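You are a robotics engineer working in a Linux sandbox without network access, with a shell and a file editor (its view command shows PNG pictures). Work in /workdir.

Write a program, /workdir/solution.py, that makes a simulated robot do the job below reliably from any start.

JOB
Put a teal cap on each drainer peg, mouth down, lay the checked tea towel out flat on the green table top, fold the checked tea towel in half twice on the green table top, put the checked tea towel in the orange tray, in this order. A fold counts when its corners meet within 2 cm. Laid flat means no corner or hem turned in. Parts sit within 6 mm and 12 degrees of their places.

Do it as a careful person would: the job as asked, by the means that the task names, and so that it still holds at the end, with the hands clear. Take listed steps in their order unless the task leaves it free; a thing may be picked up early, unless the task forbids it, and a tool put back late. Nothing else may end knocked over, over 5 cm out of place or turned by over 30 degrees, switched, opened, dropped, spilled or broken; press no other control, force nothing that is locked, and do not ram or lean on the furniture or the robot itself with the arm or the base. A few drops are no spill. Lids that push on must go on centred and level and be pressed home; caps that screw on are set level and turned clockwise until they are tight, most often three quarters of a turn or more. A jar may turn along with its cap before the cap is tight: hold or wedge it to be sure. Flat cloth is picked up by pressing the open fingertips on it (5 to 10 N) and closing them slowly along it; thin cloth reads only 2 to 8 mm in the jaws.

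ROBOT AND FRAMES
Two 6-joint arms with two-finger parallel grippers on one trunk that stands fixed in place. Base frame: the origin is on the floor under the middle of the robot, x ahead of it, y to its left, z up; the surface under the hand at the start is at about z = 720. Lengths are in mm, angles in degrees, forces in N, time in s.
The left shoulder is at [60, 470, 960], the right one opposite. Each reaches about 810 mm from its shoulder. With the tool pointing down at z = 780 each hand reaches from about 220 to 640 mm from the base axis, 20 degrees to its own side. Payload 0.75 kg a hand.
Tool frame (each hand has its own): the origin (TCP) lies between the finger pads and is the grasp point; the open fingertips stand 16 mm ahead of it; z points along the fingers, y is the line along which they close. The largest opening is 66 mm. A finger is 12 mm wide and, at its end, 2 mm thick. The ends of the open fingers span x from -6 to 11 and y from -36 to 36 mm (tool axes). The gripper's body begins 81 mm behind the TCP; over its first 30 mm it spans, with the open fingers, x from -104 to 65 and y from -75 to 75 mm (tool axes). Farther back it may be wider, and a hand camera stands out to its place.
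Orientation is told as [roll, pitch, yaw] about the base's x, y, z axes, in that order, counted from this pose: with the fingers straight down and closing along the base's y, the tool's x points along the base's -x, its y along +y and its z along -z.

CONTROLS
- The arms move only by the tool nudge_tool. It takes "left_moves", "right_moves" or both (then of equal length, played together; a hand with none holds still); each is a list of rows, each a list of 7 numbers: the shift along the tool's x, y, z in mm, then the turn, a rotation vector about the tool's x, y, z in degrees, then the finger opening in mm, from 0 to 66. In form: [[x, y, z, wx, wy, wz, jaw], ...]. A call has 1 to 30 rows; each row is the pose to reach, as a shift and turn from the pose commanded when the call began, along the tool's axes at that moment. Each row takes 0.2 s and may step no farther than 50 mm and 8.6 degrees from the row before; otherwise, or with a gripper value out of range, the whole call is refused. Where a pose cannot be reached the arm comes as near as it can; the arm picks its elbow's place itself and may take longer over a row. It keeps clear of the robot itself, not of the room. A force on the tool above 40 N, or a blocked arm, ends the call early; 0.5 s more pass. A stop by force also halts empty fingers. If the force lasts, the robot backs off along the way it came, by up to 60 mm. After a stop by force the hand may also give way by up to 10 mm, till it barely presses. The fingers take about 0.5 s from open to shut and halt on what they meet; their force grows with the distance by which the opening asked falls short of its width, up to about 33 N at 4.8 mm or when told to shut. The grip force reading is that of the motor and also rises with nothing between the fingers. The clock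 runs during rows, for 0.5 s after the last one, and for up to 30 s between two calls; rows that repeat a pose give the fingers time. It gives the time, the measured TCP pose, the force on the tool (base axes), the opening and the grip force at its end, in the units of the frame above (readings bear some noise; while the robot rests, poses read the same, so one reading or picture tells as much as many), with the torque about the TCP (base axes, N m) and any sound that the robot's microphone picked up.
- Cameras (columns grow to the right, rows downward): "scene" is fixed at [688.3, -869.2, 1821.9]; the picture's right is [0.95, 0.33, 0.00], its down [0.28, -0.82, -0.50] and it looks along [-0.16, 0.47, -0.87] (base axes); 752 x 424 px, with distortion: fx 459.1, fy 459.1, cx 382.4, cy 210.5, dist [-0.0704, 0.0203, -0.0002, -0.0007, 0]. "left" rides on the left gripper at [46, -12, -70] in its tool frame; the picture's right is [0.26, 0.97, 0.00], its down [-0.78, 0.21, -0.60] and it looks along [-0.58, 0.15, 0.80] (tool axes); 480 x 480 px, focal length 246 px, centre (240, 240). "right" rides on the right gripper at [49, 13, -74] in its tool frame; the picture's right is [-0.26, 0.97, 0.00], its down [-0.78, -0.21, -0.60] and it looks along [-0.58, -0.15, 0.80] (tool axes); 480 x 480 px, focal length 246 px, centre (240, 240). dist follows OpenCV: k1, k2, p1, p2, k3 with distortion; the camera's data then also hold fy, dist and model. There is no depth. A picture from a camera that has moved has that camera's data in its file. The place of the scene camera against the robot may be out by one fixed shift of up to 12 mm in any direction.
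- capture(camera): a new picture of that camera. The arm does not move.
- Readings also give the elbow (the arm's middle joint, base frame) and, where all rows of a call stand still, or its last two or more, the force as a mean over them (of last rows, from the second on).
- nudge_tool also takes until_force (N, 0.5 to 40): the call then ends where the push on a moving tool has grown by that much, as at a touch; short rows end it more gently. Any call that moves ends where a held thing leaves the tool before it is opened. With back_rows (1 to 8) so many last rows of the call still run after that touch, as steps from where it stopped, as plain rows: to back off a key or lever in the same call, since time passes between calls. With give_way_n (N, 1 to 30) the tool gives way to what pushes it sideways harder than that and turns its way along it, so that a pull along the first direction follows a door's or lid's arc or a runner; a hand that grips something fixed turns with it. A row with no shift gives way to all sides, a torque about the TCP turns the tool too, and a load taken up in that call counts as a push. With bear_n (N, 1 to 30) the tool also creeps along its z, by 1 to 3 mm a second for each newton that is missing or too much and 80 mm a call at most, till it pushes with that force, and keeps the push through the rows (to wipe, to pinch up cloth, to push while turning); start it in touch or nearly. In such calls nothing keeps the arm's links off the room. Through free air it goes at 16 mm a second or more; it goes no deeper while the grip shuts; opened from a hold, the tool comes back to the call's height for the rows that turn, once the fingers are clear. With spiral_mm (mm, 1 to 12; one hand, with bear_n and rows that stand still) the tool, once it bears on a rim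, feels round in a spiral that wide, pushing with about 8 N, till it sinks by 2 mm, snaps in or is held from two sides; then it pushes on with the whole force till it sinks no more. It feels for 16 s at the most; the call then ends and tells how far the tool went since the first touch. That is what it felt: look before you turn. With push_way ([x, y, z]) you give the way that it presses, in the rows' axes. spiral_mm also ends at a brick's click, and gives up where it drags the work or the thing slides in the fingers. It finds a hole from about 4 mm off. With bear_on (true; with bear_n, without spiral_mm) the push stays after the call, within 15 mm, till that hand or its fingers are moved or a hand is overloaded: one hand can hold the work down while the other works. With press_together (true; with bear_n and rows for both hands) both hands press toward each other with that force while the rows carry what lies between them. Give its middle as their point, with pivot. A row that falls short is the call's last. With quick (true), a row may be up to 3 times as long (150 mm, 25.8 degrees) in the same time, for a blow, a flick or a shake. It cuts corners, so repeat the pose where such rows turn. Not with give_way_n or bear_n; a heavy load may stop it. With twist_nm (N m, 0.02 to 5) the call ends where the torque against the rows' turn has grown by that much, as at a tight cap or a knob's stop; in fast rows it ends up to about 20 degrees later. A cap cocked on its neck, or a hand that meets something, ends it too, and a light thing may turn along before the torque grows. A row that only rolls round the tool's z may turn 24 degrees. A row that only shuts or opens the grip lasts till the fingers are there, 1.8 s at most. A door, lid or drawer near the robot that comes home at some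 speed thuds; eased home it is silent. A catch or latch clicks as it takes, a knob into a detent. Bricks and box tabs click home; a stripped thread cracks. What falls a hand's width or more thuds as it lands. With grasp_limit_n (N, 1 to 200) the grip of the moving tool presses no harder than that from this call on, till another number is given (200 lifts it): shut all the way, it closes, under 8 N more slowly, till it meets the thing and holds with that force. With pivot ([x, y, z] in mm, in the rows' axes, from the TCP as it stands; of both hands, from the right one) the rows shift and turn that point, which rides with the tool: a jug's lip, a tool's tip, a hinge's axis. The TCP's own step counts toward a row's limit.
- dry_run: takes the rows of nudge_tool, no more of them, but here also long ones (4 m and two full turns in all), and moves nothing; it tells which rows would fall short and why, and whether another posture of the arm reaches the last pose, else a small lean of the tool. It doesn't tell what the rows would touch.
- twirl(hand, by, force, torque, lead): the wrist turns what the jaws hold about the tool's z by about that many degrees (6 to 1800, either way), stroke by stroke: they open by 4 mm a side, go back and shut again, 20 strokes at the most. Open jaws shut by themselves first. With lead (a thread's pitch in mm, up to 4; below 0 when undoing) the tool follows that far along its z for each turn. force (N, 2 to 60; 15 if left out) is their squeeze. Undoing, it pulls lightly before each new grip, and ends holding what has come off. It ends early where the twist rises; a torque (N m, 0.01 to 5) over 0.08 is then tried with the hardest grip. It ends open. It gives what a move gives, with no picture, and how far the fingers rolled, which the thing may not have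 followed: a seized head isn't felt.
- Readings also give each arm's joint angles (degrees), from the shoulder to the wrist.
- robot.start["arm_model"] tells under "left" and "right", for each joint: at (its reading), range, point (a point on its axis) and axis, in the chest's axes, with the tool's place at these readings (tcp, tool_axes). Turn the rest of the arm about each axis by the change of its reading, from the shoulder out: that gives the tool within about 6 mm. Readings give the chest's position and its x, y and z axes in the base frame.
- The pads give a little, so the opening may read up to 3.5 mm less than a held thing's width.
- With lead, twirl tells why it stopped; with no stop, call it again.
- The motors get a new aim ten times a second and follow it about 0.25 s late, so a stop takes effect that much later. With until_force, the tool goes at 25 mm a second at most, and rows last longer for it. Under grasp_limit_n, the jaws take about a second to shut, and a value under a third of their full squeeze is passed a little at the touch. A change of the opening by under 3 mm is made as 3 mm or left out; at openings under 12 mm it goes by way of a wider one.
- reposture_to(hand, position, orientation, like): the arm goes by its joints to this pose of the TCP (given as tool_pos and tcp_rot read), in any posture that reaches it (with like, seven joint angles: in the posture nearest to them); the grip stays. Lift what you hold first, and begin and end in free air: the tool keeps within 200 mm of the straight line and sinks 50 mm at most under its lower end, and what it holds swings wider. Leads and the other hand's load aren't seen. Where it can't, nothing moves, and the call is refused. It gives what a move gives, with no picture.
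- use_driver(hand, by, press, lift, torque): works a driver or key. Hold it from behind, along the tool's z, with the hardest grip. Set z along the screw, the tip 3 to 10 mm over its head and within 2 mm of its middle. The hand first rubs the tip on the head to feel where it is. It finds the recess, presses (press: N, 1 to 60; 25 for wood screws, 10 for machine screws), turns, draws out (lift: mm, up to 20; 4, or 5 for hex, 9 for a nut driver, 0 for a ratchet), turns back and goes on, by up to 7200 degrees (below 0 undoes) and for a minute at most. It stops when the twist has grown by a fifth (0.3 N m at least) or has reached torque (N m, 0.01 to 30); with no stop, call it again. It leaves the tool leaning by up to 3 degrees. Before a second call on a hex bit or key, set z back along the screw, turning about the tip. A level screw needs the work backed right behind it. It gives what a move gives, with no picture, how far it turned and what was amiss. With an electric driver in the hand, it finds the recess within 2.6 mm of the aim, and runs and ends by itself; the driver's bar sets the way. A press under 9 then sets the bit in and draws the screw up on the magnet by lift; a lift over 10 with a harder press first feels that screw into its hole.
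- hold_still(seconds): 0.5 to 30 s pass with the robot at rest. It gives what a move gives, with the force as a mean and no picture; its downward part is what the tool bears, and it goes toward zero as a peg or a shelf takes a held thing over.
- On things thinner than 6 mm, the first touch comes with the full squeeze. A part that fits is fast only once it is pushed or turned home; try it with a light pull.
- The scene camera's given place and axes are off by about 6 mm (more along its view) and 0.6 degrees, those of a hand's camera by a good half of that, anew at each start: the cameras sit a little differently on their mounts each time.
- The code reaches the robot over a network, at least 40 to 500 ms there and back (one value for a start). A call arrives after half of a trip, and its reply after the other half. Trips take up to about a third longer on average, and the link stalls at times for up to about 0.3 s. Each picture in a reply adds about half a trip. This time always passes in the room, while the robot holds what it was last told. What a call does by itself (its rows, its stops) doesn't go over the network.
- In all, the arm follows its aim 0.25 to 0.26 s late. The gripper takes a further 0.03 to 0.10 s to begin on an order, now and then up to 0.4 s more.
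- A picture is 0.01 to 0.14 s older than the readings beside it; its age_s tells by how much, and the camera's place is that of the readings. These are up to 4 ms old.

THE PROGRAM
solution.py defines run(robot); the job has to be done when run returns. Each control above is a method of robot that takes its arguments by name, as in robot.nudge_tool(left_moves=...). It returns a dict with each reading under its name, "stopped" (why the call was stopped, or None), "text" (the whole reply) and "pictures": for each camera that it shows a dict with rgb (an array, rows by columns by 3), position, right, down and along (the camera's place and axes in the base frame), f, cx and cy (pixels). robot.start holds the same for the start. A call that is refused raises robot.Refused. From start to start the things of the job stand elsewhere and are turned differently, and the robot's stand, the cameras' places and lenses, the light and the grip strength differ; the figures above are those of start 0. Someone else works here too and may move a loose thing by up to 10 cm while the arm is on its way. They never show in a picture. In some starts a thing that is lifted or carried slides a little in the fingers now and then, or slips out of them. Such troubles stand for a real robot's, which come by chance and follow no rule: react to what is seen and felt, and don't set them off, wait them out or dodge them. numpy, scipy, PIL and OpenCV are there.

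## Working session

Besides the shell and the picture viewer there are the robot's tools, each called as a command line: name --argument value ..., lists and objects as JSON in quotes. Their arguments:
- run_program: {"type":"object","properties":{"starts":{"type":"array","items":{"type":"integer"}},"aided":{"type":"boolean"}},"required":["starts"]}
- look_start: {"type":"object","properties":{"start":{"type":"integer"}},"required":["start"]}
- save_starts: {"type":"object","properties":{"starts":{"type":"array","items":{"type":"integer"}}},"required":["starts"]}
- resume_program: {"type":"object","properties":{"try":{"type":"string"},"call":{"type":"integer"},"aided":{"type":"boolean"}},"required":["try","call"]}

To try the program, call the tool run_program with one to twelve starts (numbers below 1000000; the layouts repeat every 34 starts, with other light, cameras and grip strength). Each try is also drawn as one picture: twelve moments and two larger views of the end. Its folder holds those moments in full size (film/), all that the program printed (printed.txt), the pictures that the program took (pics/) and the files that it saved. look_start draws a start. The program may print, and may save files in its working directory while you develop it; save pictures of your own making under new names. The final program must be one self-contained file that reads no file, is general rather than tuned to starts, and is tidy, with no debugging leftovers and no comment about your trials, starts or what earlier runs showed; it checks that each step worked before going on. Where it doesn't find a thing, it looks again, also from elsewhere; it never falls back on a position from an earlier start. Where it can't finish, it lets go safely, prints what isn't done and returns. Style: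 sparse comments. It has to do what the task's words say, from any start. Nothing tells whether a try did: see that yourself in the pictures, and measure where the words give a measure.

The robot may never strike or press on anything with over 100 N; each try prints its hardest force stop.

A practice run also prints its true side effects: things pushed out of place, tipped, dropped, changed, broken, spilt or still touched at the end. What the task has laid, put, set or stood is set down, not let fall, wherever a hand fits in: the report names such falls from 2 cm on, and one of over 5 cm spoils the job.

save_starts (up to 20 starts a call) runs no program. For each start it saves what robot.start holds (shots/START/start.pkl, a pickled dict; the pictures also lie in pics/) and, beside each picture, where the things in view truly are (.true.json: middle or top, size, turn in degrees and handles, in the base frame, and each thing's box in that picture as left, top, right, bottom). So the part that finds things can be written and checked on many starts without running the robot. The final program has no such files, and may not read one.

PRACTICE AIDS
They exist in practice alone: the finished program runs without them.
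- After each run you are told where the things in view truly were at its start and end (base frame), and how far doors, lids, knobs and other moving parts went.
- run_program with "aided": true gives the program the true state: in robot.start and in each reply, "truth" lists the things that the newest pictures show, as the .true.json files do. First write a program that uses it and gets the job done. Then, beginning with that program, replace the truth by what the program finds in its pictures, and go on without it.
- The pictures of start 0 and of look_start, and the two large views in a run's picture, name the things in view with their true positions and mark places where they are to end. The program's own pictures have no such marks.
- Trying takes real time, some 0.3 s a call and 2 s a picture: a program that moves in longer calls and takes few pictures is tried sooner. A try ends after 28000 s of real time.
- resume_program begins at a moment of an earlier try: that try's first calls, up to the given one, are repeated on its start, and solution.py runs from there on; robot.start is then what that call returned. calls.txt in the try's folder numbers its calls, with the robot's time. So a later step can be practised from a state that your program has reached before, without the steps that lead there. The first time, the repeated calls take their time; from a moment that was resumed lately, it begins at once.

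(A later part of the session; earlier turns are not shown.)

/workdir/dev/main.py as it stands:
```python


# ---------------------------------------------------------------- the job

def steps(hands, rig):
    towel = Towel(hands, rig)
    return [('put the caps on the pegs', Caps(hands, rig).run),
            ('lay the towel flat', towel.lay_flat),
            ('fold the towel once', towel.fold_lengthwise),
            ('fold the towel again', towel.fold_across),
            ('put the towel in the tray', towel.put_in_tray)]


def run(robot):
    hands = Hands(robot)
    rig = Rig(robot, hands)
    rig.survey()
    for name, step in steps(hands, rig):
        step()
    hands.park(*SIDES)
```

```bash
cd /workdir && ls dev && wc -l dev/core.py dev/caps.py dev/cloth.py dev/main.py dev/x7.py && cat dev/x7.py
```

```text
base0.py
calib.pkl
calib2.py
calib_study.py
capdbg.py
caps.py
chg.py
cloth.py
cloth_v1.py
clothdbg.py
col.py
core.py
counter.txt
creep.py
crop.py
dbg.py
dbg2.py
e1.py
e10.py
e11.py
e12.py
e13.py
e14.py
e2.py
e3.py
e4.py
e5.py
e6.py
e7.py
e8.py
e9.py
fake.py
fake2.py
fem.py
fing.py
fing2.py
fric.py
fric2.py
hems.py
hunt.py
hunt2.py
ik.py
ik2.py
lab2.py
layouts.py
ld.py
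lookouts.py
main.py
mont.py
nearc.py
pics.py
resume.txt
snap1.py
sw.py
sw2.py
tr.py
traces.py
variants.txt
x2.py
x3.py
x4.py
x5.py
x6.py
x7.py
  720 dev/core.py
  235 dev/caps.py
  225 dev/cloth.py
   20 dev/main.py
  188 dev/x7.py
 1388 total

VARIANTS = eval(open('/workdir/dev/variants.txt').read())
V = dict(k=1, n0=7, g=44, push=22, pin=120, e=34, ins=13, clear=4, scoop=12, w=48, top=285, b=12, lean=40, force=4, next=[dict(push=32, pin=130, e=36, g=50), dict(n0=25, g=60)], stretch=3, rim=110, flip=178, land=7); V.update(VARIANTS.get(START, {}))
SHOTS = []
def shot(rig, cam, at=None, r=80, say=None):
    v = rig.look(cam); im = v.rgb
    if at is not None:
        u, w = np.clip(v.project(np.array(at, float)).astype(int), 0, im.shape[1::-1]); im = cv2.copyMakeBorder(im, 200, 200, 200, 200, 0)[w + 200 - r:w + 200 + r, u + 200 - r:u + 200 + r]
    SHOTS.append(cv2.resize(np.clip(im * (85 / v.felt_bright), 0, 255).astype(np.uint8), (240, 240), interpolation=cv2.INTER_CUBIC if at is not None else cv2.INTER_AREA))
    save('strip', np.hstack(SHOTS))
    if say: log('   ', say, truth_line('towel'))
    return v
def top_shot(cloth, c):
    SHOTS.append(ortho(cloth.views, c - 160, c + 159.9, 320 / 240)[:240, :240]); save('strip', np.hstack(SHOTS))
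def true_corners():
    return np.array(SPY[0].towel()['own_corners'])[:, :2]
def miss(H, *sides):
    return [ri(H[s].tip()[:3, 3] - H[s].goal[:3, 3]) + [round(H[s].force[2]), H[s].width] for s in sides]

SLOPE = 43.
BODY = np.array(list(itertools.product((-104, 65), (-75, 75), (-81, -111))))
def aslant(self, p, inward, slope=SLOPE, flip=0.):
    """Fingers one above the other, pointing inward and down; flip rolls the camera over the top from the near side."""
    k = np.sign(inward[1])
    for slope in np.arange(slope, 90):
        T = pose(p, bearing(inward) - k * 90, 0, k * (90 - slope)) @ nudged([0, 0, 0, 0, 0, k * flip])
        if apply(T, BODY - TIP)[:, 2].min() > TABLE_Z + 9:
            return self.hands['right' if k > 0 else 'left'].eased(T, UP)
def ramp(self, spot, height, inward, opening, flip=0., slope=SLOPE):
    """The pose that puts the lower fingertip at that height over the spot."""
    normal = at_height(inward * np.sin(np.radians(slope)), np.cos(np.radians(slope)))
    return self.aslant(at_height(spot, TABLE_Z + height) + (opening / 2 + 2.5) * normal, inward, slope, flip)
def hover(self, side, inward, opening, stops):
    """Leads the lower fingertip through (spot, height) stops, correcting the sag as it goes."""
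    H = self.hands; arm = H[side]; off = np.zeros(3); L = []
    for (a, low), (b, high) in zip(stops, stops[1:]):
        way = [self.ramp(a + t * (b - a), low + t * (high - low), inward, opening) for t in (1 / 3, 2 / 3, 1)]
        H.drag({side: [shifted(T, -off) for T in way]}, {side: 0})
        arm.goal = way[-1]
        e = arm.tip()[:3, 3] - arm.goal[:3, 3]; L += miss(H, side)
        off += .7 * (e - (e[:2] @ inward) * at_height(inward, 0))
    log('    hover', side, [l[:4] for l in L])
def feel_table(self, side, spot, inward, opening):
    H = self.hands; arm = H[side]
    H.follow({side: [self.ramp(spot - 22 * inward, 60, inward, opening), self.ramp(spot, 9, inward, opening)]}, jaws={side: opening}, settle=2)
    H.press({side: self.ramp(spot, 0, inward, opening)}, 2)
    floor = arm.tip()[2, 3] - arm.goal[2, 3]; log('    floor', side, miss(H, side))
    H.move(side, self.ramp(spot, floor + 9, inward, opening), 4)
    return floor
def clamp(self, side, inward, rise=0.):
    """Shuts the jaws while the lower finger stays nearly where it is."""
    H = self.hands; arm = H[side]; T = arm.tip(); w = arm.jaw
    normal = T[:3, 1] * np.sign(T[2, 1]); t = np.linspace(0, 1, 7)[1:]
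    path = [shifted(T, s * (rise * UP - w / 2 * normal)) for s in t]
    H.drag({side: path}, {side: 0}, {side: list(w * (1 - t))})
    arm.goal = path[-1]
    H.set_jaws({side: 0}, 1, free=False, grasp_limit_n=200); arm.jaw = 0
    log('    clamp', side, miss(H, side))
def scoop(self, side, spot, inward, depth, opening):
    floor = self.feel_table(side, spot - 28 * inward, inward, opening)
    self.hover(side, inward, opening, [(spot + d * inward, floor + h) for d, h in ((-28, 9), (-14, 4), (-4, 2), (depth / 2, 1), (depth, 1))])
    shot(self.rig, side)
    self.clamp(side, inward, 8)
    return floor
def edge(self, cloth, start, way):
    line = start + np.arange(0, 80, .5)[:, None] * way
    return line[np.argmax(cloth.plan.at(cloth.mask * 1., line) < .5)]
def corner_near(cloth, guess, diagonal):
    points = cloth.points[norm(cloth.points - guess) < 70]
    if not len(points): return np.full(2, np.nan)
    reach = points @ unit(diagonal)
    corner = points[reach > reach.max() - 1.5].mean(0)
    return corner if cloth.known[norm(cloth.plan.points - corner) < 9].mean() > .8 else np.full(2, np.nan)
def rel(C, u, n, o=0): return ri((np.array(C)[..., :2] - o) @ np.array([u, n]).T)
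def stack():
    C = np.array(SPY[0].towel()['own_corners']); return ri(C - [*C[:, :2].mean(0), 720])
def fold_across(self):
    H = self.hands; log('VARIANT', VARIANTS.get(START)); g = V['g']; aslant = self.aslant; k = V['k']
    hand, other = SIDES[::k]
    goal = np.array([508, self.beside + 252, 0])
    for attempt in range(5):
        cloth = self.inspect(); place = cloth.fit(STRIP); place[2] = wrap(place[2] + 45 * k, 180) - 45 * k
        if abs(place[2] - goal[2]) < 8 and abs(place[0] - goal[0] - 10) < 18 and abs(place[1] - goal[1]) < 25: break
        if k > 0 and place[2] < -45:
            self.swivel(cloth, place + [0, 0, 180], goal + [-45, 0, 180], (130, -40), .3)
        else:
            self.swivel(cloth, place, goal + [10, 0, 0], (130, 40))
    for attempt in range(3):
        if attempt: V.update(V['next'][attempt - 1]); cloth = None
        cloth, corners = self.outline(STRIP, cloth); C0 = true_corners(); g = V['g']
        u = unit(corners[1] - corners[0] + corners[2] - corners[3]); v = across(u); n = k * v
        i = np.argsort(C0 @ u); off = self.rig.board[:2] - SPY[0].board
        rough = dict(zip(SIDES, corners[[3, 0]]))
        H.follow({s: [aslant(at_height(rough[s] + 55 * u + j * 55 * v, 850), -j * v, 60)] for s, j in zip(SIDES, (1, -1))}, jaws={'left': 66, 'right': 66})
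        views = {s: self.rig.look(s) for s in SIDES}
        corner = corner_near(Cloth([views[hand]], self.rig), rough[hand], n - u)
        tube = Cloth([views[other]], self.rig, 727); bend = corner_near(tube, rough[other], -n - u)
        log('  TRY', {x: V[x] for x in ('n0', 'b', 'push', 'pin', 'e', 'g')}, 'near', rel(corner, u, n, C0[i[0]] + off), 'bend', rel(bend, u, n, corner), rel(C0[i[1]] - C0[i[0]], u, n))
        if not np.isfinite(corner).all(): corner = C0[i[0]] + off
        if not np.isfinite(bend).all(): bend = corner + 10 * u - 157 * n
        crease = self.edge(tube, bend + 36 * u + 40 * n, -n)
        force, w, c = V['force'], V['w'], V['clear']
        hump = pose(at_height(corner + V['n0'] * u - V['b'] * n, CLOTH_Z + 1), bearing(n), V['lean'])
        pin = self.ramp(corner + (V['pin'] or 120) * u - 14 * n, 1, -n, 0)
        H.follow({other: [blend(H[other].tip(), shifted(hump, 110 * UP), .5)], hand: [shifted(pin, at_height(60 * n, 90))]}, jaws=dict.fromkeys(SIDES, 0))
        H.follow({other: [shifted(hump, 80 * UP), shifted(hump, 10 * UP)], hand: [shifted(pin, at_height(30 * n, 50)), shifted(pin, 10 * UP)]}, settle=1.2)
        H.press({other: hump, hand: pin} if V['pin'] else {other: hump}, force); first = H[other].tip()[:2, 3]; b = miss(H, other)
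        t = np.linspace(0, 1, 7)[1:]; shift = at_height((V['push'] + 4) * u, 0)
        H.drag({other: [shifted(hump, s * shift) for s in t]}, {other: force})
        pushed = (H[other].tip()[:2, 3] - first) @ u
        mouth = corner + ((H[other].tip()[:2, 3] - corner) @ u + V['e']) * u
        H.follow({hand: [shifted(pin, 12 * UP), shifted(pin, at_height(45 * n, 35))]}, 15)
        floor = {hand: self.feel_table(hand, mouth + 32 * n, -n, w)}; f = floor[hand]
        shot(self.rig, hand, [*mouth, 730], 110)
        self.hover(hand, -n, w, [(mouth - d * n, f + h) for d, h in ((-32, 9), (-10, c + 1), (V['ins'], c))])
        shot(self.rig, hand, [*mouth, 730], 140)
        spot = corner + g * u - 18 * n; last = mouth - V['ins'] * n
        H.drag({other: [shifted(hump, (1 - 1.15 * s) * shift) for s in t], hand: [self.ramp(last + s * (spot - last), f + c + 1, -n, w) for s in t]}, {other: force, hand: 0})
        moved = H[other].tip()[:2, 3] - first; log('    hump', b, 'pushed', round(pushed), 'moved', rel(moved, u, n), 'mouth', rel(mouth, u, n, corner))
        H.rise([other], 60)
        self.clamp(hand, -n, 1)
        H.move(other, aslant(at_height(crease - 50 * n, 850), n, 60), 20, 44)
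        held = H[hand].tip(); shot(self.rig, hand); C = true_corners(); Z = np.array([c[2] - 720 for c in SPY[0].towel()['own_corners']])[i[:2]]
        log('    one', rel(C[i[:2]], u, n, corner - off), 'tip', rel(H[hand].tip()[:2, 3], u, n, corner), 'z', Z, H[hand].width)
        if Z.min() > 4.5: break
        H.move(hand, shifted(held, 25 * UP), 10); shot(self.rig, hand)
        Z = np.array([c[2] - 720 for c in SPY[0].towel()['own_corners']])[i[:2]]; log('    lifted', Z)
        H.move(hand, held, 10)
        if Z.min() > 10: break
        H.drag({hand: [self.ramp(spot, f + 4, -n, w) for w in (5, 10, 15)]}, {hand: 0}, {hand: [5, 10, 15]})
        H.follow({hand: [self.ramp(spot + 30 * n, f + 6, -n, 15), self.ramp(spot + 60 * n, 90, -n, 15)]}, 12)
    else:
        raise Trouble('no scoop')
    floor[other] = self.scoop(other, crease, n, V['scoop'], 44)
    tips = {s: H[s].tip()[:2, 3] for s in SIDES}; inward = {hand: -n, other: n}
    tips[hand] = tips[hand] + 2 * n; tips[other] = crease + V['scoop'] * n
    def both(way, u=u):
        return {s: [aslant(at_height(tips[s] + a * u, TABLE_Z + h), -j * across(u), slope, flip) for a, h, flip, slope in way] for s, j in zip(SIDES, (1, -1))}
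    H.follow(both([(0, 50, 0, 38)]), 12)
    shot(self.rig, hand); log('    up', stack(), [H[s].width for s in SIDES])
    pull = min(285 - tips[hand][0], 0)
    H.follow(both([(pull / 2, 130, 45, 22), (pull, V['top'], 85, 15)]), 20)
    s = pull + 463 - g - V['top'] + 80; c = s - 231; r = 231 - g - 7
    H.follow(both([(c + 10, r + 6, 100, 15), (c + r * .5, r * .87, 125, 25), (c + r * .7, r * .7, 145, 30)]), 20)
    views = [shot(self.rig, j) for j in SIDES]; C = true_corners()
    guess = corner + (g + s) * u
    shot(self.rig, 'scene', [*guess, 722], 50)
    far = corner_near(Cloth(views, self.rig, 723), guess, u + n); end = corner_near(Cloth(views, self.rig, 727), guess - 157 * n, u - n)
    true = C[i[3]] + off
    log('    far', ri(far), 'err', rel(far, u, n, true), 'guess err', rel(guess, u, n, true), 'end', rel(end, u, n, far), 'pair', stack())
    if not norm(far - true) < 6: far = true
    if not norm(end - far + 157 * n + 6 * u) < 25: end = far - 157 * n - 6 * u
    a, b = unit(bend - corner), unit(end - far)
    M = np.outer(b, a) - np.outer(across(b), across(a))
    tips = {s: far + M @ (p - corner) for s, p in tips.items()}; u = -M @ u; v = across(u); tips = {s: p - 3 * u for s, p in tips.items()}
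    H.follow(both([(-15, 70, V['flip'], 35), (0, 40, V['flip'], 38)], u), 12)
    shot(self.rig, hand); log('    pre', rel(true_corners(), u, k * v, far - off), [c[2] - 720 for c in SPY[0].towel()['own_corners']])
    def down(s, j, w=0, out=0, up=0): return self.ramp(tips[s] + j * out * v, floor[s] + V['land'] + up + (10 if s == other else 0), -j * v, w, V['flip'], 38 if s == other else 42)
    H.follow({s: [down(s, j)] for s, j in zip(SIDES, (1, -1))}, 8, settle=1.2)
    shot(self.rig, hand); log('    down', rel(true_corners(), u, k * v, far - off), [c[2] - 720 for c in SPY[0].towel()['own_corners']], miss(H, *SIDES))
    jaws = [5, 10, 15]
    H.drag({s: [down(s, j, w) for w in jaws] for s, j in zip(SIDES, (1, -1))}, dict.fromkeys(SIDES, 0), {s: jaws for s in SIDES})
    H.follow({s: [down(s, j, 15, 25, 2), down(s, j, 15, 50, 60)] for s, j in zip(SIDES, (1, -1))}, 10)
    centre = (tips['left'] + tips['right']) / 2
    H.follow({s: [aslant(at_height(centre + j * 150 * v, 900), -j * v, slope, f) for f, slope in ((150, 40), (100, 60), (50, 70), (0, 70))] for s, j in zip(SIDES, (1, -1))})
    self.middle = centre - 60 * u
def put_in_tray(self):
    H = self.hands; tray = self.rig.tray; aslant = self.aslant
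    cloth = self.inspect(); top_shot(cloth, cloth.points.mean(0))
    goal = np.array([tray[0] - 45, tray[1] + 150 + 265, 85])
    for _ in range(3):
        place = cloth.fit(TOWEL / 2); place[2] = wrap(place[2] - 45, 180) + 45
        if abs(place[2] - goal[2]) < 15 and norm(place[:2] - goal[:2]) < 35: break
        self.swivel(cloth, place, goal, (75, 40))
        cloth = self.inspect()
    cloth, corners = self.outline(TOWEL / 2, cloth)
    v = unit(corners[3] - corners[0] + corners[2] - corners[1]); spot = corners[:2].mean(0)
    H.park('left')
    H.move('right', aslant(at_height(spot - 60 * v, 860), v, 60), jaw=50)
    self.scoop('right', spot, v, 16, 50); tip = H['right'].tip()[:3, 3]
    y = heading(90); o = tray[:2]; h = TABLE_Z + V['rim']
    H.follow({'right': [aslant(at_height(tip[:2] - 10 * v, 765), v, 45), aslant(at_height(o + 170 * y, h), y, 50), aslant(at_height(o + 60 * y, h), y, 52)]}, 15)
    H.follow({'right': [aslant(at_height(o - 30 * y, min(h, 800)), y, 52), aslant(at_height(o - 80 * y, 760), y, 55), aslant(at_height(o - 112 * y, 746), y, 58)]}, 12)
    H.set_jaws({'right': 14}, 2)
    H.follow({'right': [aslant(at_height(o - 135 * y, 775), y, 58), aslant(at_height(o - 150 * y, 850), y, 70)]}, 12)
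    H.move('right', pose([*o - [120, 0], 930], 0, -5), 40, 66)
    shot(self.rig, 'right')
for f in (edge, aslant, ramp, hover, feel_table, clamp, scoop, fold_across, put_in_tray): setattr(Towel, f.__name__, f)
```

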